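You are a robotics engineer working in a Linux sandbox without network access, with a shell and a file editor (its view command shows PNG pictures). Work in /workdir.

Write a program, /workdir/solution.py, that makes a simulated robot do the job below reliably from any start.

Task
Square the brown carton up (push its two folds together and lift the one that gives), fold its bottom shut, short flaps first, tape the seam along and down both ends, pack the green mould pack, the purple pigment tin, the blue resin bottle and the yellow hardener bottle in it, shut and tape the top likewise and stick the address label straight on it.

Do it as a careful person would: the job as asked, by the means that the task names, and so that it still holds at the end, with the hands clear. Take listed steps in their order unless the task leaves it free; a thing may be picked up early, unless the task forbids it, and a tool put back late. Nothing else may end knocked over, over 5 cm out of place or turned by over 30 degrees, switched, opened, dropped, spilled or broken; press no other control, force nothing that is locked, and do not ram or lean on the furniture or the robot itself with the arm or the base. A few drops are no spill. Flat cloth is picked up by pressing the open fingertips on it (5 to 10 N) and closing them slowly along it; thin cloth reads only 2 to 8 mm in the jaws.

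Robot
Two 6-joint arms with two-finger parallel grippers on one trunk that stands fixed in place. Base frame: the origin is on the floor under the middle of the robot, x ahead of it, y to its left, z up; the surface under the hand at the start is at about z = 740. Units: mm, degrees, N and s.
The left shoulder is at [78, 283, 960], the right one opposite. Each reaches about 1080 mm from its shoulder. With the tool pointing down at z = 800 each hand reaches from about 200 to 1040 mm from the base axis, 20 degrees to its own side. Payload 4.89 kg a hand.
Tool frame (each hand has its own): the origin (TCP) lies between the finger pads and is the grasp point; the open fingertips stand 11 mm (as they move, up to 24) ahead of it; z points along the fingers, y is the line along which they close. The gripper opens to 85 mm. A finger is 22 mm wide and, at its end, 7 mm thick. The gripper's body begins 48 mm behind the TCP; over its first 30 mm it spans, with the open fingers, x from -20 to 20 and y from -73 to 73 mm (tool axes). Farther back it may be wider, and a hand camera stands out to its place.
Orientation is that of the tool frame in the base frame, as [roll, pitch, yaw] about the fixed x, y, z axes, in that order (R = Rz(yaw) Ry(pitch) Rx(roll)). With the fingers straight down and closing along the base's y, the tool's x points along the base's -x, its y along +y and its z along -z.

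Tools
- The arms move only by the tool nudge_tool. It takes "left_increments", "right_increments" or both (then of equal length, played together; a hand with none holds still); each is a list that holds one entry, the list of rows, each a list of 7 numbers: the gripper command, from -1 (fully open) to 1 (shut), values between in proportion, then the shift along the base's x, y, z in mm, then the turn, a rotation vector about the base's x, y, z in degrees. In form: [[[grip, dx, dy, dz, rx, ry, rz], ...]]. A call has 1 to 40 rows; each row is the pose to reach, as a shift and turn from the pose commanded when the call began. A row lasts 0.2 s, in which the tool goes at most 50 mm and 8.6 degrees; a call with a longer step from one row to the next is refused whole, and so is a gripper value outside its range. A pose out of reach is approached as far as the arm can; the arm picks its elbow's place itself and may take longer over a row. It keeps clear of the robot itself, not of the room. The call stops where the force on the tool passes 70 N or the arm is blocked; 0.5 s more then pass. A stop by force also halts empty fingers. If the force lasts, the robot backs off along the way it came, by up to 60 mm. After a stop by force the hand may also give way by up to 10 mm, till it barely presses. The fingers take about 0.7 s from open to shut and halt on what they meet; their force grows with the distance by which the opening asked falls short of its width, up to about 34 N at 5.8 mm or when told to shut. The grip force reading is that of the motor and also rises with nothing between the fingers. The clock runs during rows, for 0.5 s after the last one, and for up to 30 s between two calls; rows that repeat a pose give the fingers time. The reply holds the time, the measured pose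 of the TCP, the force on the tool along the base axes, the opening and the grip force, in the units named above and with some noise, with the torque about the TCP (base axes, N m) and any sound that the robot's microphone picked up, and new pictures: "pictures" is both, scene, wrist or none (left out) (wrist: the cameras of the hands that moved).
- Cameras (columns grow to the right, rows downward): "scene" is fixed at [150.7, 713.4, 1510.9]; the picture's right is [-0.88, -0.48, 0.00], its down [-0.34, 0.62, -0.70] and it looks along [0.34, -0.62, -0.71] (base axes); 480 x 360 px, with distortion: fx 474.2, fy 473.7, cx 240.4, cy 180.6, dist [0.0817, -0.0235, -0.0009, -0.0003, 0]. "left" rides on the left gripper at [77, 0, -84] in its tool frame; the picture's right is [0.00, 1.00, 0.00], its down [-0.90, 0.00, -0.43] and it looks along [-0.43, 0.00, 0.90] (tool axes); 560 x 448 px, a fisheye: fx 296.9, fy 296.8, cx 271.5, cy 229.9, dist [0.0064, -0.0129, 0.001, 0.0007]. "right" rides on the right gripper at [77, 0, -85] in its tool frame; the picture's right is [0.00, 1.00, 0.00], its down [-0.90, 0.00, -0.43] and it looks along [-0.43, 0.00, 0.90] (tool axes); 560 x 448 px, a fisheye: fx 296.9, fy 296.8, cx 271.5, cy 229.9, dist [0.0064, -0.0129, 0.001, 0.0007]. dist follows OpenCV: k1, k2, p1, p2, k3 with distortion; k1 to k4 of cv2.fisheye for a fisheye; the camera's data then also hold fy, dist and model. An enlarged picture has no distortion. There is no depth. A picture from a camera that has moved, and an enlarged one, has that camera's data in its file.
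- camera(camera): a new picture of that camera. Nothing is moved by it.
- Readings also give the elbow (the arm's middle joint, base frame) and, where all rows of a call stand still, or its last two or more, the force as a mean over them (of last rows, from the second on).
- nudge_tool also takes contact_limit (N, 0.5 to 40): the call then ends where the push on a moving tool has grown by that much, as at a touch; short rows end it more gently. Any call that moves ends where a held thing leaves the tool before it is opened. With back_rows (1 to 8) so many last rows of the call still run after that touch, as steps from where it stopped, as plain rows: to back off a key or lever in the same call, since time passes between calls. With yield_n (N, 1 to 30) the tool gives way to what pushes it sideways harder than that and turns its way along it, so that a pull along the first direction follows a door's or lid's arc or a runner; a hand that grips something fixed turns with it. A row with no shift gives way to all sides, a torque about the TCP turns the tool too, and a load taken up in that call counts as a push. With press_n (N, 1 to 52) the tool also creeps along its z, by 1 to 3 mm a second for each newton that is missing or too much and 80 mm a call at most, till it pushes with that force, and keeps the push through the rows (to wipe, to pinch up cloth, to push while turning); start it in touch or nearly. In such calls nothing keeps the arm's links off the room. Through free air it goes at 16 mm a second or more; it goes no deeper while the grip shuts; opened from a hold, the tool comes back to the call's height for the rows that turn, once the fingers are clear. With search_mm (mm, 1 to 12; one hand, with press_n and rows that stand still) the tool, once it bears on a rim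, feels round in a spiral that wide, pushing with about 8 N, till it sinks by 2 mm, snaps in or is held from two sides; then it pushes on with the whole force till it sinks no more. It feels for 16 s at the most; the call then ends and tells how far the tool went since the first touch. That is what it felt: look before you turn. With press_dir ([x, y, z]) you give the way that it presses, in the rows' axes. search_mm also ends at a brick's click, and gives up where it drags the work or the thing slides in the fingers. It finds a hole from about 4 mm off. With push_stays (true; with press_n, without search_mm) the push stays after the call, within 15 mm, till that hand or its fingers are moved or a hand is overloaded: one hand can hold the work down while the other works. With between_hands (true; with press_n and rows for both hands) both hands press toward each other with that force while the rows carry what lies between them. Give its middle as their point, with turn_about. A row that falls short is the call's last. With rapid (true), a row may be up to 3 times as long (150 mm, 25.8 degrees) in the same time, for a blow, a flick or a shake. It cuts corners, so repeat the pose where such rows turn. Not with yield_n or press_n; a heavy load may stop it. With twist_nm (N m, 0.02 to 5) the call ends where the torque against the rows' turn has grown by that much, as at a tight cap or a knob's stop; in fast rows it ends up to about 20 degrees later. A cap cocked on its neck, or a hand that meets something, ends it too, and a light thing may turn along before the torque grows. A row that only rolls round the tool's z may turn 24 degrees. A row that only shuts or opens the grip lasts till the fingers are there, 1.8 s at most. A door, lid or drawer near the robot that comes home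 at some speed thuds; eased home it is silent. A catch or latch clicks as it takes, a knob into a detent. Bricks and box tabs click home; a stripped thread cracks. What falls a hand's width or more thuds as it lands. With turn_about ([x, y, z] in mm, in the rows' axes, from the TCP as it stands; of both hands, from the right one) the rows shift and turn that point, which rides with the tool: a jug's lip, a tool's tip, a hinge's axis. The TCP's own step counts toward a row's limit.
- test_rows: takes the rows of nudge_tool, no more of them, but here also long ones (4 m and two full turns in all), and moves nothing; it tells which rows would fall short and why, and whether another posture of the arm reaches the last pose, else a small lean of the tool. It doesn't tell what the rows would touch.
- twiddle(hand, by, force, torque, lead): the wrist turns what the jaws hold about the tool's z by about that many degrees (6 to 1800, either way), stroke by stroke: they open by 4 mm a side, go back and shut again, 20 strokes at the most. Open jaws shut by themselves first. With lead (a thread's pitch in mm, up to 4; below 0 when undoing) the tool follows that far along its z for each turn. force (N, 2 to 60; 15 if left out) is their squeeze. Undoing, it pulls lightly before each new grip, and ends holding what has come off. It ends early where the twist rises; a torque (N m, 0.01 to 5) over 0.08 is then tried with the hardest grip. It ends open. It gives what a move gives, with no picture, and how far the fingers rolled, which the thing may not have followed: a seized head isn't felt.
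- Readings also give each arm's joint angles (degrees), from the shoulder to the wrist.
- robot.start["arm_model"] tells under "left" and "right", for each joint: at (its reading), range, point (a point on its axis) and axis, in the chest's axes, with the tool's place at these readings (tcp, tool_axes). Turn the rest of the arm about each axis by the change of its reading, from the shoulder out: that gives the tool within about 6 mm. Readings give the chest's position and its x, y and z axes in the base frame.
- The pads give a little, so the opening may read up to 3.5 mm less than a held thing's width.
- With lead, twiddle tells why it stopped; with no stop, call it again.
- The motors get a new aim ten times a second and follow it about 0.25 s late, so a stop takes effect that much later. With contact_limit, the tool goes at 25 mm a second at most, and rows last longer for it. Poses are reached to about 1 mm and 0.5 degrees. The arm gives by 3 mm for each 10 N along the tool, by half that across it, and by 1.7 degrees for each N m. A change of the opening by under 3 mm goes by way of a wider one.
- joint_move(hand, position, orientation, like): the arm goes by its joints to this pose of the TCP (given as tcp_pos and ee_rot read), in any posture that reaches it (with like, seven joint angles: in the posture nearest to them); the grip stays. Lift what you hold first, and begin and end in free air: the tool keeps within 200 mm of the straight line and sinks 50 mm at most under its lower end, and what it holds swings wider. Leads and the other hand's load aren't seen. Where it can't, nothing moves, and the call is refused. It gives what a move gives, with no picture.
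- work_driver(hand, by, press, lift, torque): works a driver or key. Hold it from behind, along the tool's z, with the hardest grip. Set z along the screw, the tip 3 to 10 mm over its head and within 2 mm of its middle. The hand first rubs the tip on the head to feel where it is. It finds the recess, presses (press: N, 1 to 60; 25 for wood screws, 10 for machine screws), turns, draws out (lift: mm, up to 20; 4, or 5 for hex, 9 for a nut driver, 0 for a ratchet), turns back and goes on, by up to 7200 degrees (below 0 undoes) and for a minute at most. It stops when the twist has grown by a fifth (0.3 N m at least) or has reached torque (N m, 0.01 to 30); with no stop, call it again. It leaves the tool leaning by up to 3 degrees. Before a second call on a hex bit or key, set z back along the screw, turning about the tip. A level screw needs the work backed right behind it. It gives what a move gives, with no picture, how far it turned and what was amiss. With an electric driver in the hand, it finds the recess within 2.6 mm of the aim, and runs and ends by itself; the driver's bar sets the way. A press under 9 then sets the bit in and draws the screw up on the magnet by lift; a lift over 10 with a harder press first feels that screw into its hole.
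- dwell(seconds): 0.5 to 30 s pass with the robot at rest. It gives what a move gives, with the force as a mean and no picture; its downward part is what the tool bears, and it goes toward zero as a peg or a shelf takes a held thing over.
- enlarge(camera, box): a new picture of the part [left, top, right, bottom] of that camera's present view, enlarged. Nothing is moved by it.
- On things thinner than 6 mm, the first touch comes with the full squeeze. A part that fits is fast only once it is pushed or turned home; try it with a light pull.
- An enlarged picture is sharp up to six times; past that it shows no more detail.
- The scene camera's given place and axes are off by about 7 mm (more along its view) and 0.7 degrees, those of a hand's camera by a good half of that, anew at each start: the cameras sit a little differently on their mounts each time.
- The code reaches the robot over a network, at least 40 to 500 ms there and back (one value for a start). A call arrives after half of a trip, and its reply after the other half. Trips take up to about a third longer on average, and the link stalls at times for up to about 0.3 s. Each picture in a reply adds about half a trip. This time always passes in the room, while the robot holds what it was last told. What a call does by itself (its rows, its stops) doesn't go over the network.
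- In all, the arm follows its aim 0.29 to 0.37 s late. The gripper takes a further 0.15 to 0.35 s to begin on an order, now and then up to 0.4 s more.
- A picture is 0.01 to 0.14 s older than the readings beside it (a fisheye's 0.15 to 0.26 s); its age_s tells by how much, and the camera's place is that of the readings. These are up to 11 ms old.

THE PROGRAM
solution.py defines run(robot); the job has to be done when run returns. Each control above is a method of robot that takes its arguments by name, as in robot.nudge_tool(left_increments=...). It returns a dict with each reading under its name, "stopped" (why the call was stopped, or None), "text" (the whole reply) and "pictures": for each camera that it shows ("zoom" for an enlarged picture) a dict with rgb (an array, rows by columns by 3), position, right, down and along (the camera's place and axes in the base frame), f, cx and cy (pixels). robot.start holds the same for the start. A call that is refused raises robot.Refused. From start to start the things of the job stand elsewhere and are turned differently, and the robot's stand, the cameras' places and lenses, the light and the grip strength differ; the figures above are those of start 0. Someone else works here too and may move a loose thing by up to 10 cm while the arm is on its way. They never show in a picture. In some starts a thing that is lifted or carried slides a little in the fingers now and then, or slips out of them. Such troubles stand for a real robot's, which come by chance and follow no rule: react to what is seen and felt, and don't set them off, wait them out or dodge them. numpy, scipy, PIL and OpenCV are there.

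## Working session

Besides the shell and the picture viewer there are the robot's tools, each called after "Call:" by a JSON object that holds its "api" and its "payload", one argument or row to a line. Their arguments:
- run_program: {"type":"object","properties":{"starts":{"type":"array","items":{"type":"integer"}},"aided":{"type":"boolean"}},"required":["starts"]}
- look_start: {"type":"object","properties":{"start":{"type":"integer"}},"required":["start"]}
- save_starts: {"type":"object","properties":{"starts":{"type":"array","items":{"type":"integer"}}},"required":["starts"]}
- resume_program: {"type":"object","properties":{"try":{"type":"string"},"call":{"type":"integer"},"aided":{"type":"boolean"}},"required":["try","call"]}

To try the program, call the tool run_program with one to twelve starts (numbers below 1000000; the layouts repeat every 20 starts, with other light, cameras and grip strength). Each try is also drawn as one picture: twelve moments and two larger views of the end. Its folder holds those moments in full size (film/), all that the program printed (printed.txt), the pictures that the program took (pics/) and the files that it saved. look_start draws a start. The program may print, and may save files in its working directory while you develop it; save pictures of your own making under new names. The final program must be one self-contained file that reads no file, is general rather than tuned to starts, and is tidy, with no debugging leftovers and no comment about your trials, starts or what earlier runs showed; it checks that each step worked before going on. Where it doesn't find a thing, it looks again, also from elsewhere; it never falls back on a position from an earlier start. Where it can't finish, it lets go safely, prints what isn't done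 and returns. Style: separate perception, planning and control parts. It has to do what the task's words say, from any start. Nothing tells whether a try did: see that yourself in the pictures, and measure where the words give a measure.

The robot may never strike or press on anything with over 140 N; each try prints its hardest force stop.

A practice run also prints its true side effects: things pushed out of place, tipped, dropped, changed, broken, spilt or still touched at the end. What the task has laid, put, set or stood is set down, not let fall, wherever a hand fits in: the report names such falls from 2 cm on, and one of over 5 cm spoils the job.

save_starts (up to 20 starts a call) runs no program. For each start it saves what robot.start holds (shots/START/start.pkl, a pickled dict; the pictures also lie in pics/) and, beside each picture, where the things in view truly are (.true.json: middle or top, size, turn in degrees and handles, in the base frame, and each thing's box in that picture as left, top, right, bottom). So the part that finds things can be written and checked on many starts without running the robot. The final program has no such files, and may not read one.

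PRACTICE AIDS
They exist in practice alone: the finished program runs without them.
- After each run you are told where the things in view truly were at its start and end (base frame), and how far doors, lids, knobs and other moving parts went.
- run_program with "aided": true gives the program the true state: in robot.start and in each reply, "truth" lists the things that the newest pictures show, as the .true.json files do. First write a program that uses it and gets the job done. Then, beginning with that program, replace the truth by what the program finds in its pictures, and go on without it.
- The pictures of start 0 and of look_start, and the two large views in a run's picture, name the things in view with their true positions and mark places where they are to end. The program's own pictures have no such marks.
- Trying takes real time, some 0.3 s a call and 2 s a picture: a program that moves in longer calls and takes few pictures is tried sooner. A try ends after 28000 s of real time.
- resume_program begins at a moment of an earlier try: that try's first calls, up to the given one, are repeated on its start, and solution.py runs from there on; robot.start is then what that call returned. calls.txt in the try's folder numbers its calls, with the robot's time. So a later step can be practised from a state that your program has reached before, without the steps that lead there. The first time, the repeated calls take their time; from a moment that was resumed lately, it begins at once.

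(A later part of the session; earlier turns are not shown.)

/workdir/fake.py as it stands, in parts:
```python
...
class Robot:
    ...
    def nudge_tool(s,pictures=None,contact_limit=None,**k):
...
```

```bash
cd /workdir && sed -n 520,816p work.py
```

```text
    # ---------------------------------------------------------------- making up the carton

    def drag(self, place):
        arms, bench = self.arms, self.bench
        motion = self.approach("carton", lambda obstacles: plan_drag(bench.flat, place, obstacles))
        hand = motion.hand
        arms.move(motion["down"])
        if arms.follow({hand: [arms.aim[hand] - 18 * Z]}, speed=15, contact_limit=3):
            arms.press(hand, 10)
            arms.move({hand: [Frame((*pose.p[:2], arms.aim[hand].p[2]), pose.R) for pose in motion["slide"][hand]]}, speed=50, spin=15, hold=1)
            bench.flat = place
        arms.shift(hand, 110 * Z)
        self.lookout.locate("carton")

    def make_room_for_squaring(self):
        """Slides the flat carton to where both hands can work on it."""
        for enough in (8, 5, 3, 1):
            place = plan_flat_place(self.bench, enough)
            if max(place.apart(self.bench.flat)) < 1:
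                break
            self.drag(place)

    def start_opening(self, motion):
        """Squeezes the folds and begins to lift one. Returns the squeeze that remains: a flat that opens gives way."""
        arms = self.arms
        if arms.follow(motion["down"], speed=100) or arms.follow({hand: path[:1] for hand, path in motion["squeeze"].items()}, contact_limit=8):
            return 0.0
        for stage, speed in (("squeeze", 25), ("open", 40)):
            if arms.follow(motion[stage], speed=speed, hold=2):
                return np.inf
        return norm((arms.force("left") - arms.force("right"))[:2]) / 2

    def square(self):
        arms, bench, height = self.arms, self.bench, 0.0
        for _ in range(5):
            motion = self.approach("carton", lambda obstacles: plan_squaring(bench.flat, obstacles, height), prepare=self.make_room_for_squaring)
            squeeze, known = self.start_opening(motion), bench.flat
            if 2.5 < squeeze < 11:
                break
            arms.move({hand: [arms.aim[hand].toward(path[-1], 0.8), path[-1], path[0]] for hand, path in motion["down"].items()}, speed=50)
            self.lookout.locate("carton")
            height += 0 if norm(bench.flat.p - known.p) > 40 else 2 if squeeze > 3 else -1.5
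        else:
            raise Failed("the flat carton does not open")
        arms.move(motion["rise"], speed=70, spin=20)
        arms.move(motion["hand_over"], speed=150)
        arms.move(motion["over"], speed=50)
        arms.follow({motion.lifter: motion["press"][motion.lifter]}, speed=25, contact_limit=8)
        arms.wait(4)
        arms.move(motion["back"], speed=70)
        require(self.lookout.gauge(squared(bench.flat)) < 20, "the carton does not stay square")

    def carry(self, goal):
        """Takes the carton between both hands and sets it down in a new pose."""
        arms, bench = self.arms, self.bench
        motion = self.approach("carton", lambda obstacles: plan_carry(bench.carton, goal, obstacles))
        arms.move(motion["near"])
        arms.move(motion["squeeze"], speed=40, hold=3)
        axis = unit(arms.aim["left"].p - arms.aim["right"].p)
        for _ in range(4):
            missing = 12 - dot(arms.force("left") - arms.force("right"), axis) / 2
            if abs(missing) < 3.5:
                break
            arms.move({hand: [arms.aim[hand] - SIDE[hand] * np.clip(0.25 * missing, -2, 2) * axis] for hand in HANDS}, hold=3)
        require(abs(missing) < 6, "the hands get no hold on the carton")
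        nips = {hand: path[0].inverse() @ arms.aim[hand] for hand, path in motion["squeeze"].items()}
        stop = arms.follow({hand: [pose @ nips[hand] for pose in path] for hand, path in motion["carry"].items()}, speed=120, spin=28, hold=1)
        arms.follow({hand: [pose - (250 if stop else 11) * Z] for hand, pose in arms.aim.items()}, speed=15, contact_limit=2.5)
        axis = unit(arms.aim["left"].p - arms.aim["right"].p)
        arms.move({hand: [pose + 20 * SIDE[hand] * axis] for hand, pose in arms.aim.items()}, speed=60)
        require(not stop, f"the carton met something ({stop})")
        arms.move(motion["away"])
        require(self.lookout.gauge(goal) < 25, "the carton does not stay square")

    def carry_through(self, planner):
        series = sparing(lambda *without: planner(self.bench.carton, self.bench.obstacles("carton", *without)))
        require(series.margin > -SLACK, "there is no room to turn the carton")
        self.clear(series)
        for motion in series:
            self.carry(motion.goal)

    def stand_up(self):
        self.carry_through(lambda carton, obstacles: plan_standing_up(carton, self.bottom_spot, obstacles))
        self.bench.carton = self.bench.carton.forward()
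        self.busy.pop()

    def turn_over(self):
        self.carry_through(lambda carton, obstacles: plan_turning_over(carton, self.top_spot, obstacles))
        self.bench.carton = self.bench.carton.reversed().forward()
        self.busy = Series([splaying(self.bench.carton)])

    def fold(self, kind, force):
        """Folds a pair of flaps in, with some force at most. Returns the angles to which they spring back."""
        arms, bench = self.arms, self.bench
        motion = self.approach("carton", lambda obstacles: plan_folding(bench.carton, kind, obstacles))
        arms.move(motion["beside"])
        jammed = arms.follow(motion["fold"], speed=50, **({"contact_limit": force} if kind == LONG else {}))
        if not jammed:
            arms.follow(motion["crease"], speed=25, contact_limit=force)
            arms.wait(10)
            start = np.argmin([norm(pose.p - arms.aim["left"].p) for pose in motion["back"]["left"]])
            arms.move({hand: path[start:] for hand, path in motion["back"].items()}, speed=70)
        arms.move(motion["away"])
        return self.lookout.inspect(bench.carton.with_flaps(kind, 86 if kind == SHORT else 10 if jammed else 40).upper, (kind, kind + 2))

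    def shut(self):
        """Folds the short flaps and then the long ones; harder if they do not stay."""
        for short, long in ((6, 14), (12, 24), (16, 34)):
            if self.bench.carton.upper[LONG::2].max() < 15 and self.fold(SHORT, short).min() < 78 and short < 16:
                continue
            if self.fold(LONG, long).min() >= 27:
                return
        raise Failed("the flaps do not stay folded")

    def splay(self):
        arms, bench = self.arms, self.bench
        motion = self.approach("carton", lambda obstacles: roomiest([splaying(bench.carton)], obstacles))
        arms.move(motion["inside"])
        arms.move(motion["bend"], speed=50, hold=4)
        for name in ("back", "clear", "away"):
            arms.move(motion[name], speed=100)
        require(self.lookout.inspect(SPLAYED, (1, 3)).max() < -30, "the long flaps do not stay open")

    # ---------------------------------------------------------------- taping

    def lift_gun(self, pick):
        """Lifts the handle in a soft grip, in which the gun swings down until it rests against the hand."""
        arms = self.arms
        arms.grip("right", arms.width("right") - 5.8 * 21 / max(arms.reply["right_grasp_force"], 10))
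        arms.take("right", carried(USUAL_GRIP.inverse(), GUN_BALLS))
        self.bench.taken.add("gun")
        arms.move(pick["pivot"], speed=80, hold=4)
        arms.grip("right", 0)
        arms.move(pick["up"], speed=80, hold=2)

    def gun_grip(self):
        grip = find_grip(self.lookout.snap(["right"])[0], self.arms.pose("right"))
        require(grip is not None, "the gun does not sit right in the hand")
        self.arms.loads["right"] = carried(grip.inverse(), GUN_BALLS)
        return grip

    def return_gun(self, pick):
        arms, bench = self.arms, self.bench
        self.go_to(Motion({"right": 22}, arms.loads, down={"right": [*pick["up"]["right"], pick.grip]}))
        droop = (pick.gun @ self.gun_grip()).apart(pick.grip)[1]
        way = pivoting(pick.gun, pick.grip, np.linspace(droop + 3, 0, 4))
        arms.move({"right": [way[0] + 20 * Z]}, speed=100)
        arms.move({"right": way}, speed=50, hold=2)
        arms.release("right", 60)
        arms.move({"right": pick["down"]["right"][1::-1]})
        bench.taken.remove("gun")
        bench.gun = pick.gun

    def hold_down(self, hold):
        for pose, opening in hold[1:]:
            self.arms.move({"left": [pose]}, speed=50, openings={"left": opening}, hold=3 * (pose is hold[-1][0]))
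        self.arms.press("left", 12)

    def aim_gun(self):
        """Brings the gun and the left hand over the carton. Returns their plan and how the gun sits in the hand."""
        bench, grip = self.bench, self.gun_grip()
        for _ in range(3):
            plan = self.approach("carton", lambda obstacles: plan_taping(bench.carton, grip, obstacles))
            seen = self.gun_grip()
            if max(seen.apart(grip)) < 3.5:
                return plan, grip
            grip = seen
        raise Failed("the gun does not stay still in the hand")

    def lay_strip(self):
        """Runs one strip of tape up the far end, along the seam and down the near end. Returns whether the tape took."""
        arms, bench = self.arms, self.bench
        (first, middle, last), grip = self.aim_gun()
        roller, route = Roller(arms, bench.carton, grip), last.route
        self.hold_down(first.hold)
        arms.move({"right": [roller.pose(*route["near"][1])]})
        arms.heard = ""
        roller.run_over(route["up"])
        roller.roll(route["corner"])
        roller.run_over(route["held"][:1])
        if "rip" not in arms.heard:
            arms.move({hand: [pose + 70 * Z] for hand, pose in arms.aim.items()}, speed=60)
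            return False
        bench.carton = bench.carton.changed(upper=SHUT)
        roller.run_over(route["held"][1:])
        arms.shift("left", 60 * Z)
        arms.travel({"left": plan_rest("left", arms.aim["left"], middle, bench.obstacles())}, bench.obstacles())
        roller.run_over(route["free"])
        arms.travel({"left": last.hold[3][0] + 40 * Z}, bench.obstacles(), {"left": 44})
        arms.settle(["left"])
        self.hold_down(last.hold[-3:])
        roller.roll(route["edge"] + route["hop"])
        roller.run_over(route["down"])
        roller.cut(route["cut"])
        arms.move({"right": [roller.pose(*station) for station in route["off"]]}, speed=60)
        arms.shift("left", 70 * Z)
        return True

    def find_dropped_gun(self):
        arms, bench = self.arms, self.bench
        gun = arms.aim["right"] @ USUAL_GRIP.inverse()
        bench.gun = on_table(*gun.p[:2], gun.yaw, TABLE + GUN_HEIGHT)
        arms.let_go()
        bench.taken.remove("gun")
        self.lookout.locate("gun")

    def tape(self):
        """Takes the gun, lays a strip and puts the gun back; again if the strip is not whole or the gun slips."""
        bench, home, laid = self.bench, None, False
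        for _ in range(4):
            pick = self.grasp("gun", lambda obstacles: plan_gun_pick(bench.gun, obstacles), 22,
                              then=lambda obstacles: plan_taping(bench.carton, USUAL_GRIP, obstacles))
            home = home or pick
            try:
                self.lift_gun(pick)
                laid = laid or self.lay_strip()
                self.return_gun(home)
            except Lost:
                self.find_dropped_gun()
            else:
                laid = laid and self.lookout.taped()
                if laid:
                    return
            if not laid:
                self.lookout.inspect(bench.carton.with_flaps(LONG, 62).upper, (1, 3))
        raise Failed("the tape does not stick all along")

    # ---------------------------------------------------------------- the label

    def peel(self):
        """Draws the label off its feeder. Returns the roll with which the hand holds it."""
        arms, bench = self.arms, self.bench
        for _ in range(3):
            peel = self.approach("label", lambda obstacles: plan_peeling(bench.label, obstacles),
                                 then=lambda obstacles: plan_labelling(bench.carton, 90, obstacles))
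            arms.move(peel["near"])
            for pose, opening in peel.steps:
                arms.move({"right": [pose]}, speed=50, openings={"right": opening}, hold=2)
            arms.take("right", HELD_LABEL_BALLS)
            arms.move(peel["draw"], speed=25)
            arms.move(peel["up"], speed=120)
            if self.lookout.shift_seen("label", self.lookout.snap(["right"])) > 25:
                bench.taken.add("label")
                return peel.roll
            arms.release("right", 30)
        raise Failed("the label does not come off its feeder")

    def hold_label_over_carton(self, roll):
        """Returns the motion that lays the label down straight, however it sits in the fingers."""
        arms, bench = self.arms, self.bench
        self.approach("carton", lambda obstacles: plan_labelling(bench.carton, roll, obstacles))
        for _ in range(3):
            seat = find_held_label(self.lookout.snap(["left"], masking_loads=False)[0], arms.pose("right"))
            if seat is not None:
                lay = plan_labelling(bench.carton, roll, bench.obstacles("carton"), seat)
                self.go_to(lay)
                return lay
            arms.shift("left", bench.carton.frame.R @ vec(0, -25, 25))
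        raise Failed("the label is not in the fingers")

    def lay_label(self):
        """Peels the label off and lays it on the carton. Returns on which side of the seam it lies."""
        arms = self.arms
        lay = self.hold_label_over_carton(self.peel())
        arms.move(lay["lay"], speed=40, hold=1)
        arms.move({"left": lay["press"]["left"]})
        arms.touch("left", -20 * Z, 6)
        arms.press("left", 11)
        arms.release("right", 16)
        for pose in lay["out"]["right"]:
            if norm(arms.force("right")) > 3:
                arms.press("left", 28)
            arms.move({"right": [pose]}, speed=30, hold=3)
        arms.shift("left", 40 * Z)
        return lay.side

    def label(self):
        arms, bench, side = self.arms, self.bench, self.lay_label()
        for pose in self.approach("carton", lambda obstacles: plan_smoothing(bench.carton, side, obstacles))["dabs"]["left"]:
            arms.move({"left": [pose + 17 * Z, pose]})
            arms.touch("left", -20 * Z, 6)
            arms.shift("left", 25 * Z)
        arms.shift("left", 50 * Z)
        require(self.lookout.label_slant(side) < 8, "the label is crooked")


def run(robot):
    job = Job(robot)
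    steps = job.steps()
    for k, (name, step) in enumerate(steps):
        try:
            step()
        except (Failed, robot.Refused) as trouble:
            print(f"Stopped because {trouble}. Not done: {'; '.join(name for name, _ in steps[k:])}.")
            break
    with contextlib.suppress(Failed, robot.Refused):
        job.arms.let_go()
```

```bash
cd /workdir && cat m.py && P=runs/056_start104/pics && python3 m.py v/a.png 3 0.8 $P/133_left.png $P/133_right.png $P/135_right.png $P/137_right.png $P/145_right.png $P/150_left.png $P/150_right.png $P/152_left.png $P/152_right.png $P/154_left.png $P/154_right.png
```

```text
import sys
from PIL import Image, ImageDraw
# usage: m.py out cols scale files...
out,cols,sc=sys.argv[1],int(sys.argv[2]),float(sys.argv[3])
ims=[(f,Image.open(f).convert('RGB')) for f in sys.argv[4:]]
ims=[(f,i.resize((int(i.width*sc),int(i.height*sc)),Image.LANCZOS)) for f,i in ims]
w=max(i.width for f,i in ims);h=max(i.height for f,i in ims)
W=Image.new('RGB',(w*cols,h*((len(ims)+cols-1)//cols)))
d=ImageDraw.Draw(W)
for k,(f,i) in enumerate(ims):
    W.paste(i,(w*(k%cols),h*(k//cols))); d.text((w*(k%cols)+3,h*(k//cols)+3),f.split('/')[-1],fill=(255,255,0))
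W.save(out)
```

View /workdir/v/a.png

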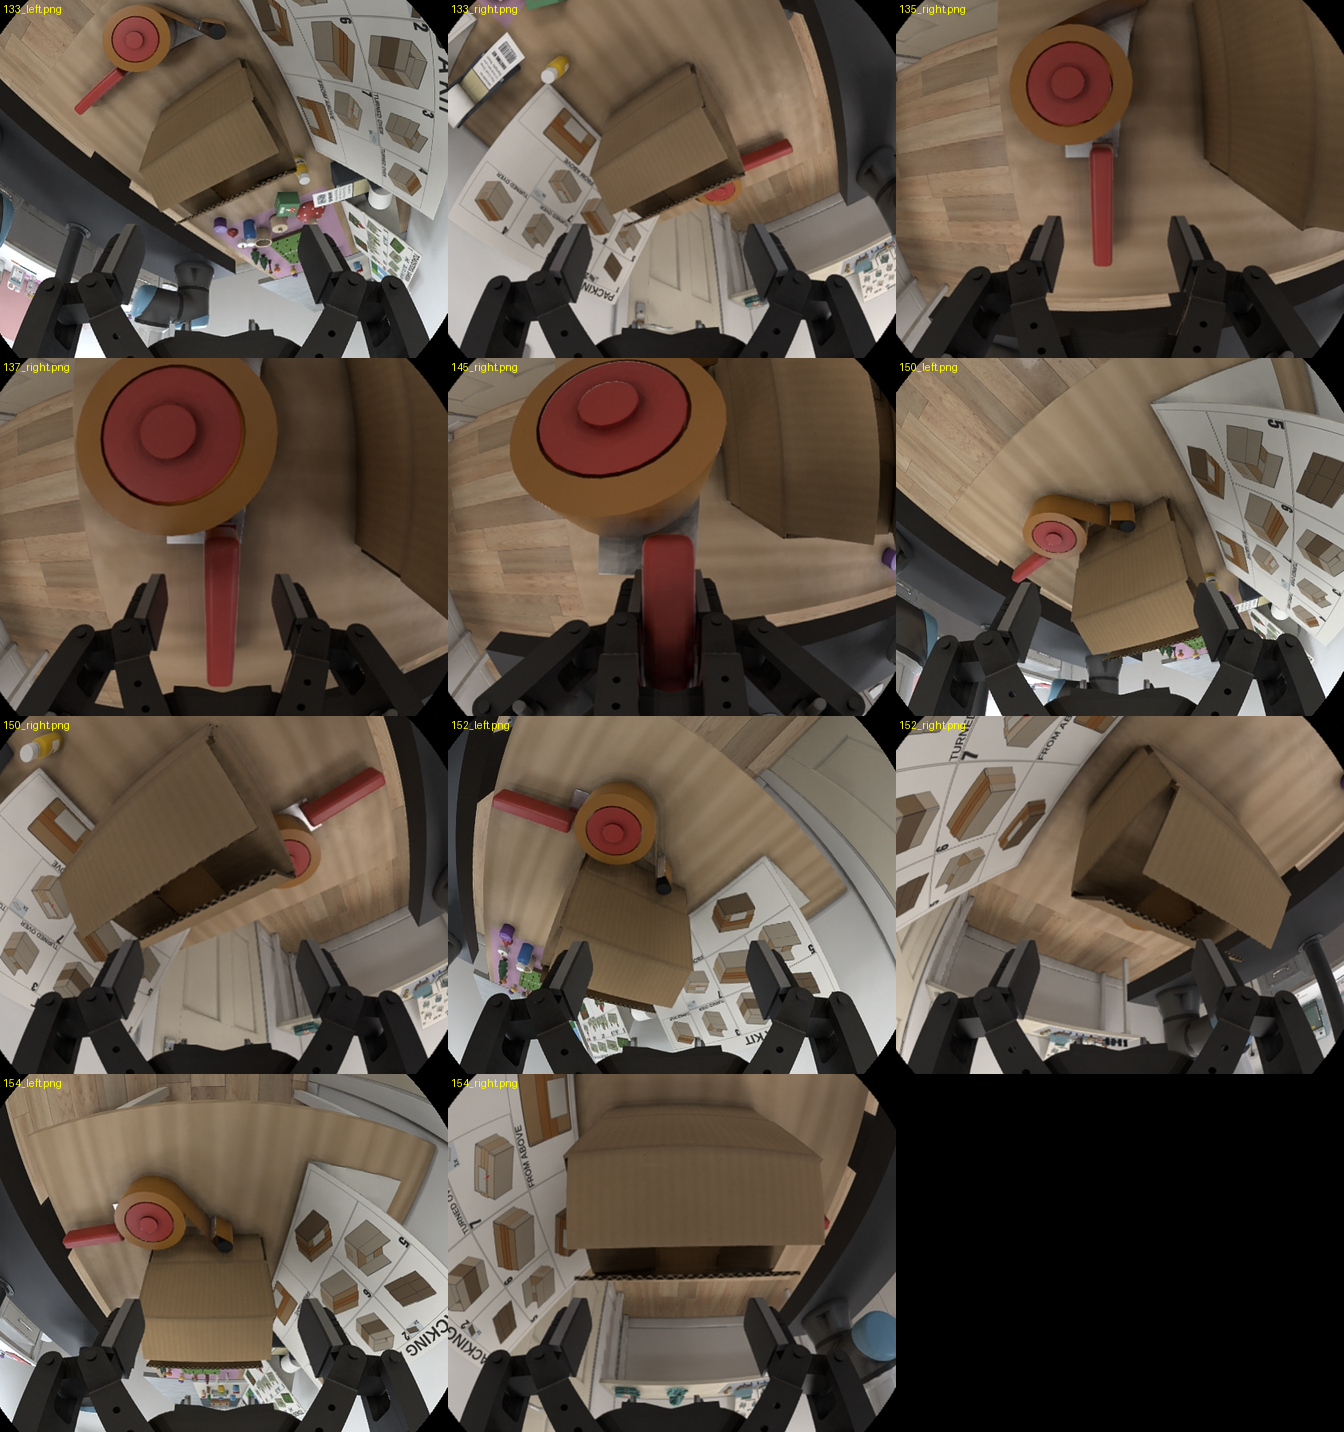

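```bash
cd /workdir && P=runs/056_start108/pics && ls $P | grep png | tail -16 | tr '\n' ' '; tail -22 runs/056_start108/calls.txt | tr '\n' ';'; python3 m.py v/a.png 4 0.6 $(ls $P/*.png | tail -12)
```

```text
315_right.png 323_left.png 323_right.png 325_left.png 325_right.png 334_left.png 334_right.png 336_right.png 338_right.png 346_right.png 351_left.png 351_right.png 353_left.png 353_right.png 355_left.png 355_right.png 289 705.8 s nudge_tool;290 710.7 s nudge_tool;291 711.6 s nudge_tool;292 713.4 s nudge_tool;293 714.4 s nudge_tool;294 717.1 s nudge_tool;295 719.4 s nudge_tool;296 721.0 s nudge_tool;297 724.2 s nudge_tool;298 726.1 s nudge_tool;299 728.5 s nudge_tool;300 729.5 s nudge_tool;301 732.4 s nudge_tool;302 735.4 s nudge_tool;303 736.9 s nudge_tool;304 740.9 s nudge_tool;305 741.8 s nudge_tool;306 745.3 s nudge_tool;307 746.3 s nudge_tool;308 748.8 s nudge_tool;309 749.8 s nudge_tool;310 752.9 s nudge_tool;
```

View /workdir/v/a.png

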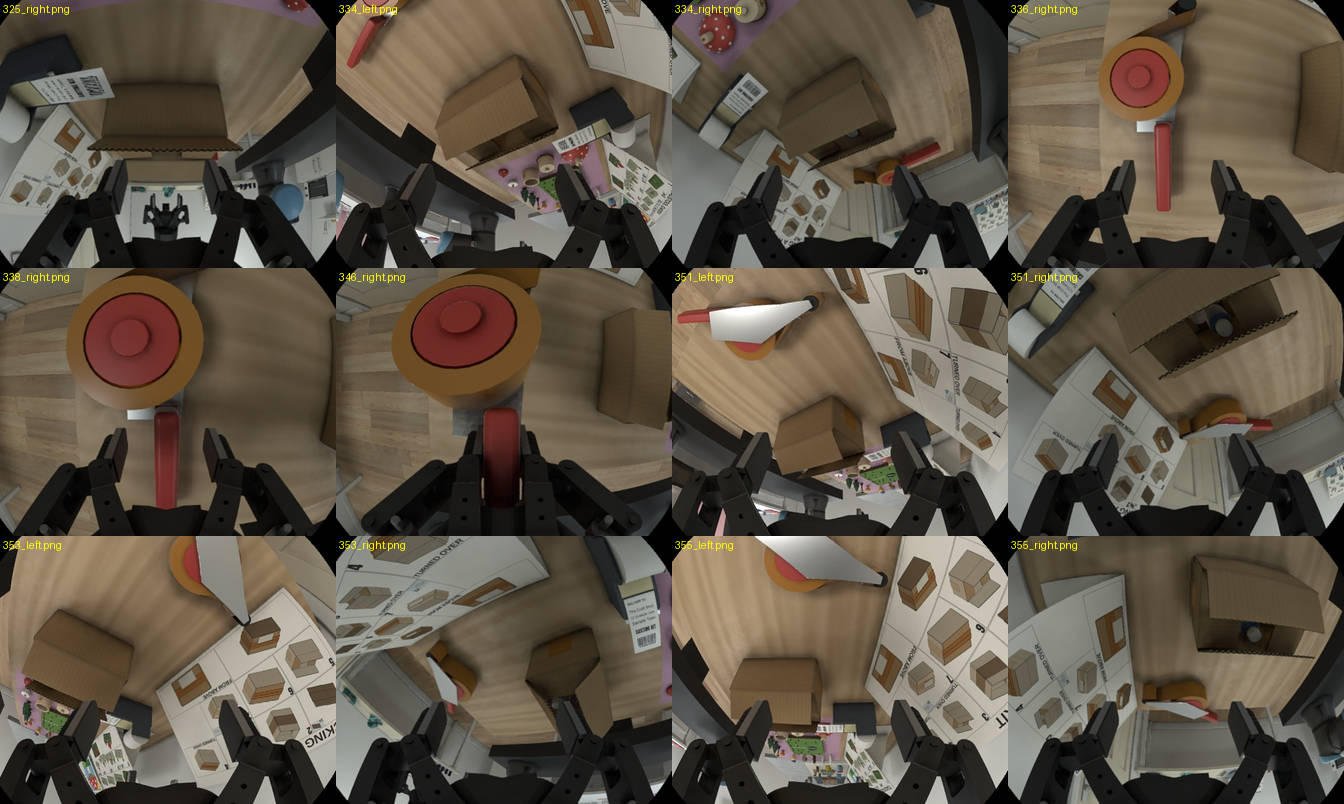

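View /workdir/runs/056_start109/film.png

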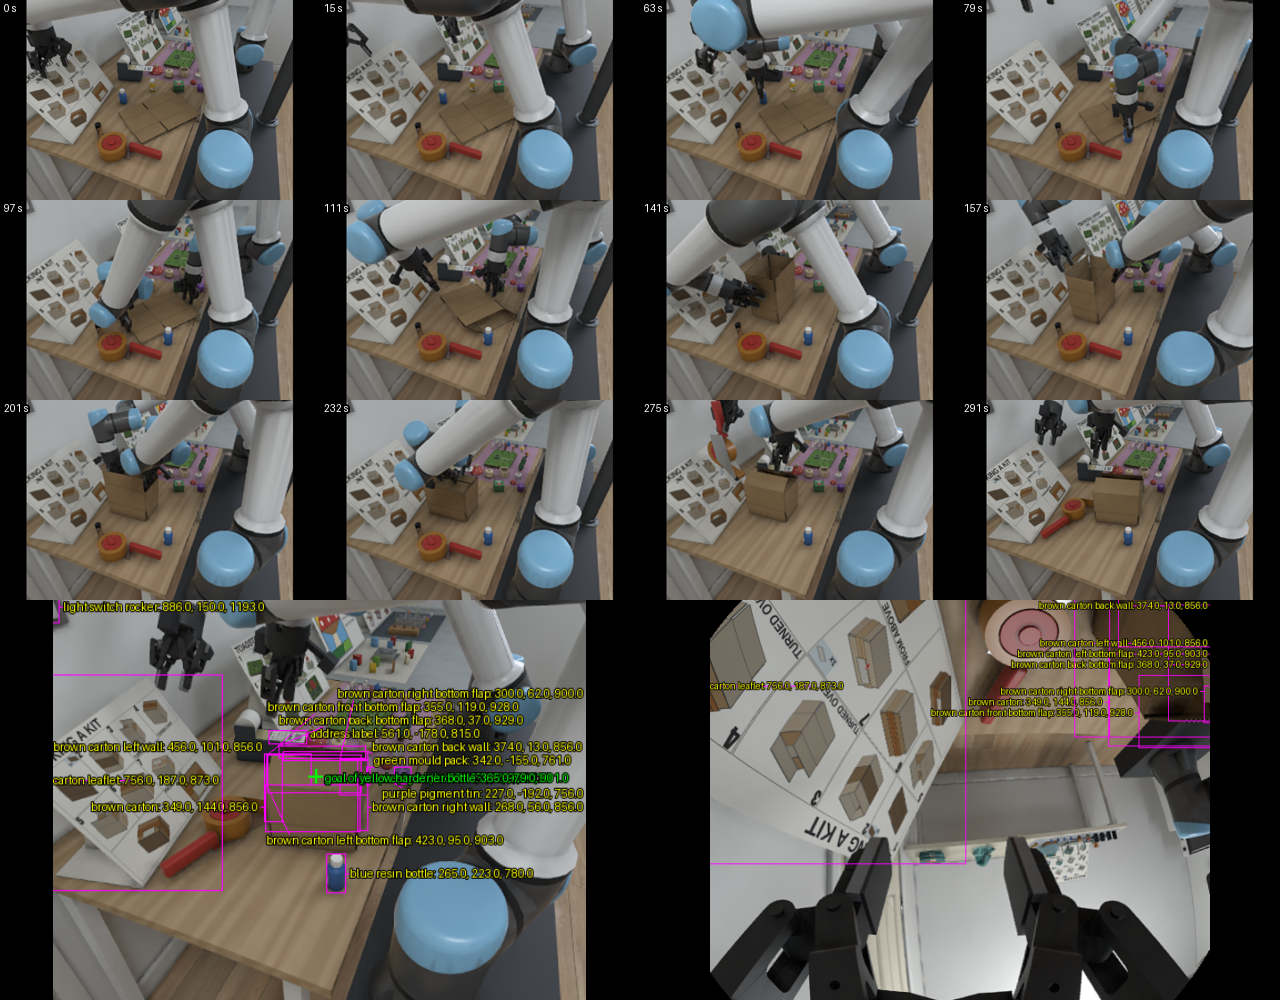

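```bash
cd /workdir && cat dev.py sol_dev.py sn.py lg.sh && cat > solution.py <<'E'
import sys
sys.path.insert(0,'/workdir')
import base
def run(robot):
    r=robot.nudge_tool(right_increments=[[[1,0,0,0,0,0,0]]*8],left_increments=[[[1,0,0,0,0,0,0]]*8])
    print(r['right_grasp_force'],r['left_grasp_force'],r['right_opening'])
E
grep -h "right_grasp\|gf" runs/054_start57/log.txt | head -3; ./lg.sh 054_start57 100 104 | cut -c1-260
```

```text
"""dev harness: logs every call, keeps pictures with the truth, lets the truth overrule wrong perception"""
import sys,time,pickle,traceback,os
import work
from work import *
np.set_printoptions(precision=1,suppress=True,linewidth=200)
LOG=None; TR={}; STATE=dict(n=0,step='',job=None)
def log(*a):
    global LOG
    LOG=LOG or open('log.txt','w'); print(*a,file=LOG,flush=True)
def carton_truth(T):
    o=[]
    for t in T:
        if t['name']=='brown carton': o.append('C%s y%.0f t%.0f'%(np.array(t['centre']),t['yaw'],t['tilt']))
        elif 'brown carton' in t['name'] and 'now' in t: o.append('%s=%.0f'%(''.join(w[:2] for w in t['name'].split()[2:]),t['now']))
    return ' '.join(sorted(o))
def slim(b):
    return b and dict(flat=b.flat,gun=b.gun,label=b.label,goods={i.name:f for i,f in b.goods.items()},carton=b.carton,taken={str(t) for t in b.taken})
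class Spy:
    def __init__(s,robot): s.r=robot; s.start=robot.start; s.Refused=robot.Refused; s.keep(robot.start,'start')
    def keep(s,r,where):
        job=STATE['job']; T=r.get('truth') or []
        for t in T:
            old=TR.get(t['name'])
            if old and 'centre' in t and 'brown' not in t['name'] and (norm(vec(*old['centre'])-t['centre'])>4 or abs(old.get('tilt',0)-t.get('tilt',0))>5): log('   ** moved',t['name'],old['centre'],'->',t['centre'],'yaw',old.get('yaw'),t.get('yaw'),'tilt',t.get('tilt'))
            TR[t['name']]=t
        STATE['seen']={t['name']:t for t in T}
        if T: log('   truth',carton_truth(T))
        o=dict(r); o['pictures']={k:{**p,'rgb':cv2.imencode('.png',p['rgb'])[1]} for k,p in r['pictures'].items()}
        os.makedirs('snaps',exist_ok=True)
        pickle.dump(dict(reply=o,where=where,step=STATE['step'],bench=job and slim(job.bench),loads=job and dict(job.arms.loads),cameras=job and job.lookout.cameras),open('snaps/%03d.pkl'%STATE['n'],'wb'))
    def __getattr__(s,name):
        def call(**k):
            aim=dict(STATE['job'].arms.aim); r=getattr(s.r,name)(**k); STATE['n']+=1
            def e(h): return 'e%s'%(np.array(r[h+'_tcp_pos'])-aim[h].p-k[h+'_increments'][0][-1][1:4]).round(1) if h+'_increments' in k and not r['stopped'] else ''
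            st=[f for f in traceback.extract_stack() if f.filename.endswith('work.py') and f.name not in('follow','move','<lambda>','run')]
            where='.'.join(f.name for f in st[-4:])+':%d'%max([f.lineno for f in st[-2:]] or [0])
            hs=[h for h in HANDS if h+'_increments' in k] or HANDS
            log('%d t%.0f %s'%(STATE['n'],r['clock'],where),*['%s%s%s F%s o%.1f'%(h[0],np.array(r[h+'_tcp_pos']).round().astype(int),e(h),np.array(r.get(h+'_mean force',r[h+'_ft_force'])),r[h+'_opening']) for h in hs],
                ('STOP '+r['stopped'][:70]) if r['stopped'] else '',('HEARD '+r['heard']) if r.get('heard') else '','UNREACH '+r['text'][max(0,r['text'].index('out of reach')-30):][:200].replace('\n',' ') if 'out of reach' in r['text'] else '')
            if r.get('pictures'): s.keep(r,where)
            return r
        return call
def true_pose(bench,thing,T):
    if thing=='gun': t=T.get('red tape gun'); return t and Frame(t['centre'],rz(t['yaw']))
    if thing=='label': t=T.get('address label'); return None if not t or t['centre'][2]>830 else on_table(*t['centre'][:2],t['yaw']+90)
    if thing in GOODS:
        t=T.get(thing.name)
        return None if not t or t.get('tilt',0)>15 else on_table(*t['centre'][:2],bench.goods[thing].yaw+wrap(t['yaw']-bench.goods[thing].yaw,90)*thing.square,bench.floors(vec(*t['centre']))[0])
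    t=T.get('brown carton')
    if t is None: return None
    if bench.carton is None: return on_table(*t['centre'][:2],t['yaw']+90)@Frame((0,-62,0))
    return true_carton(bench.carton,t).frame
def true_carton(c,t):
    k=min((1,3),key=lambda k:norm(c.wall(k)@(1.75,0,0)-t['centre'])); w=c.wall(k)
    if abs(w.R[2,0])<.5: yaw=wrap(t['yaw']-heading(w.R[:,0]),90) if abs(w.R[2,1])<.5 else 0
    else: yaw=wrap(t['yaw']-heading(w.R[:,1]),90)
    c=c.changed(frame=moved(c.frame,(0,0,yaw)))
    return c.changed(frame=c.frame+(t['centre']-c.wall(k)@(1.75,0,0))*(1,1,0))
def install(overrule):
    find=Lookout.find
    def find2(s,thing,pictures):
        t0=time.process_time(); got=find(s,thing,pictures); true=true_pose(s.bench,thing,STATE['seen']); known=s.bench.pose(thing)
        def err(a,b): return 'None' if a is None or b is None else '%s %.1f'%((a.p-b.p)[:2],wrap(rotvec(a.R@b.R.T)[2],90)*(thing not in GOODS[1:]))
        log('   find',thing,'got-true',err(got,true),'| known-true',err(known,true),'| got-known',err(got,known),'%.1fs'%(time.process_time()-t0))
        if overrule and true is not None and (got is None or norm((got.p-true.p)[:2])>5): log('   !! OVERRULED'); return true
        return got
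    Lookout.find=find2
    fa=Lookout.find_anywhere
    def fa2(s,thing,pictures):
        got=fa(s,thing,pictures); t=STATE['seen'].get('red tape gun' if thing=='gun' else str(thing),{})
        if thing in GOODS or thing=='gun': log('   anywhere',thing,got and ((thing.middle(got) if thing in GOODS else got.p),'axis',got.R[:,2]*10,'yaw %.0f'%got.yaw),'true',[t.get(k) for k in('centre','yaw','tilt')])
        return got
    Lookout.find_anywhere=fa2
    li=Lookout.look_inside
    def li2(s,hand):
        r=li(s,hand); c=true_pose(s.bench,'carton',STATE['seen']) or s.bench.carton.frame
        log('   inside',[str(i) for i in r],*['%s%s t%.0f'%(i.colour,c.inverse()@t['centre'],t.get('tilt',0)) for i in GOODS for t in [STATE['seen'].get(i.name)] if t and (s.bench.inside(i))],
            *['HELD %s%s t%.0f'%(i.colour,s.arms.pose(hand).inverse()@t['centre']-goods_grip(i,i.tilt).inverse()@i.middle(Frame()),t.get('tilt',0)) for i in GOODS for t in [STATE['seen'].get(i.name)] if t and i in s.bench.taken])
        return r
    Lookout.look_inside=li2
    def wrapf(name,fmt):
        f=getattr(work,name)
        def g(*a,**k):
            r=f(*a,**k); log('   '+name,fmt(r,*a)); return r
        setattr(work,name,g)
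    wrapf('place_carton',lambda r,*a:'%s yaw %.1f score %.2f upper %s'%(r[0].frame.p,r[0].frame.yaw,r[1],r[0].upper))
    wrapf('find_skew',lambda r,*a:'%s yaw %.1f skew %.1f score %.2f'%(r[0].frame.p,r[0].frame.yaw,r[0].skew,r[1]))
    wrapf('find_held_label',lambda r,*a:r and '%s %.1f'%(r.p,r.yaw))
    wrapf('find_tape',lambda r,*a:r)
    wrapf('find_grip',lambda r,*a:r and '%s %.1f'%(r.p,rotvec(r.R@leaning(0).T)[1]))
    wrapf('find_stuck_label',lambda r,p,place:r and '%s %.1f'%(place.inverse()@r.p,wrap(r.yaw-place.yaw,180)))
    ap=Job.approach
    def approach(s,thing,*a,**k):
        m=ap(s,thing,*a,**k); log('   approached',thing,'margin %.0f'%m.margin); return m
    Job.approach=approach
def play(robot,overrule=True,first=0,last=99,state=None,patch=None):
    install(overrule); robot=Spy(robot); job=STATE['job']=Job(robot)
    if patch: patch(job)
    if state:
        S=pickle.load(open(state,'rb')); b=S['bench']; names={i.name:i for i in GOODS}
        b.goods={names[i.name]:f for i,f in b.goods.items()}; b.taken={names.get(str(t),t) for t in b.taken}; b.packed={names[i.name] for i in getattr(b,'packed',())}
        job.bench=job.lookout.bench=b; job.lookout.cameras=S['cameras']; vars(job).update(S['job']); job.arms.openings=S['openings']; job.arms.settle(HANDS,hold=3); first=S['k']
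    for k,(name,step) in list(enumerate(job.steps()))[first:last]:
        STATE['step']=name; log('=====',k,name,'after call',STATE['n'])
        if job.bench:
            job.bench.fixed[0].view.results={}
            pickle.dump(dict(k=k,bench=job.bench,cameras=job.lookout.cameras,openings=job.arms.openings,job={a:v for a,v in vars(job).items() if a not in('arms','lookout','bench')}),open('state%d.pkl'%k,'wb'))
        try: step()
        except Exception as e:
            log('FAILED',name,repr(e),traceback.format_exc()); print('FAILED',name,repr(e)[:200]); break
    else: print('ALL DONE')
    print('clock',job.arms.reply['clock'],'calls',STATE['n'])
    try: job.lookout.snap(HANDS); job.arms.let_go()
    except Exception: pass
import sys; sys.path.insert(0,'/workdir')
import dev
def run(robot): dev.play(robot,overrule=False)
"""load snaps of a run"""
import pickle,sys,glob
from work import *
from sv import save,tile
np.set_printoptions(precision=2,suppress=True,linewidth=200)
def snap(run,n):
    S=pickle.load(open(f'/workdir/runs/{run}/snaps/{n:03d}.pkl','rb')); r=S['reply']
    for p in r['pictures'].values(): p['rgb']=cv2.imdecode(p['rgb'],1)
    S['pics']=(S['cameras'] or Cameras()).pictures(r,S['loads'] or {}); S['T']={t['name']:t for t in r.get('truth') or []}
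    return S
def snaps(run,where=''):
    for f in sorted(glob.glob(f'/workdir/runs/{run}/snaps/*.pkl')):
        S=pickle.load(open(f,'rb'))
        if where in S['where']+' '+S['step']: yield f.split('/')[-3],int(f[-7:-4])
def bright(im): return np.clip(im*(150/np.percentile(im,80)),0,255)
if __name__=='__main__':
    run=sys.argv[1]; ims=[]
    for n in sys.argv[2:]:
        h=n[-1] if n[-1] in 'lr' else ''
        for p in snap(run,int(n.rstrip('lr')))['pics']:
            if p.hand.startswith(h):
                im=bright(p.rgb).astype(np.uint8); cv2.putText(im,n.rstrip('lr')+p.hand[0],(5,20),0,.7,(255,255,0),2); ims.append(im)
    save('v/a.png',tile(ims,min(len(ims),3 if len(ims)!=4 else 2)))
def state(run,k):
    St=pickle.load(open(f'/workdir/runs/{run}/state{k}.pkl','rb')); b=St['bench']; names={i.name:i for i in GOODS}
    b.goods={names[i.name]:f for i,f in b.goods.items()}; b.taken={names.get(str(t),t) for t in b.taken}; b.packed={names[i.name] for i in b.packed}
    return b,St['job']
#!/bin/bash
# lg.sh RUN FROM TO : compact log between two call numbers
awk -v a=$2 -v b=$3 '/^[0-9]+ t/{n=$1} n>=a&&n<=b' runs/$1/log.txt | grep -v "travel:\|snap.settle\|   truth $\|^  File\|^    [a-z~^]" | sed -E 's/^([0-9]+ t[0-9]+) ([a-z_]+\.)*([a-z_]+\.[a-z_]+:[0-9]+)/\1 \3/; s/stopped in row ([0-9]+) \((.)[a-z]+ hand\): the (.{12}).{0,34}/\1\2 \3/; s/ +/ /g; s/\[ /[/g; s/ ..tofl=-?0//g; s/ ..bofl=-?0//g' | cut -c1-${4:-170}
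100 t293 lift_gun.grip:652 r[468 300 876]e[0.1 -0.9 -1.7] F[0. 0.2 -4.2] o21.9 
101 t296 tape.lift_gun:734 r[433 267 959]e[0.4 0.4 0.2] F[-0.1 -0.3 -4. ] o21.9 
 ** moved red tape gun [501.0, 316.0, 769.0] -> [487.0, 282.0, 945.0] yaw -3.0 -3.0 tilt 21
 truth C[464. 99. 856.] y-178 t90 babofl=50 frbofl=50 lebofl=95 lewa=87 ribofl=93 riwa=87
 find_grip [-55.3 -19.6 -4.3] -35.5
103 t302 go_to.go_to.travel.<genexpr>:127 l[405 29 1002]e[-1.2 -2.3 1.6] F[0.5 -0.9 0.5] o70.8 r[652 40 1107]e[1. -3.3 -2.6] F[0.4 0.1 -4.3] o21.9 
 ** moved red tape gun [487.0, 282.0, 945.0] -> [665.0, 35.0, 1050.0] yaw -3.0 179.0 tilt 90
 truth C[464. 99. 856.] y-178 t90 babofl=50 bawa=93 frbofl=50 lebofl=95 lewa=87 ribofl=93 riwa=87
 place_carton [461.7 32.7 856. ] yaw 2.0 score 0.44 upper [95. 50. 95. 48.]
 find carton got-true [-2.3 0.4] 0.0 | known-true [-1.6 1.1] -0.3 | got-known [-0.7 -0.7] 0.3 0.2s
 approached carton margin 32
```

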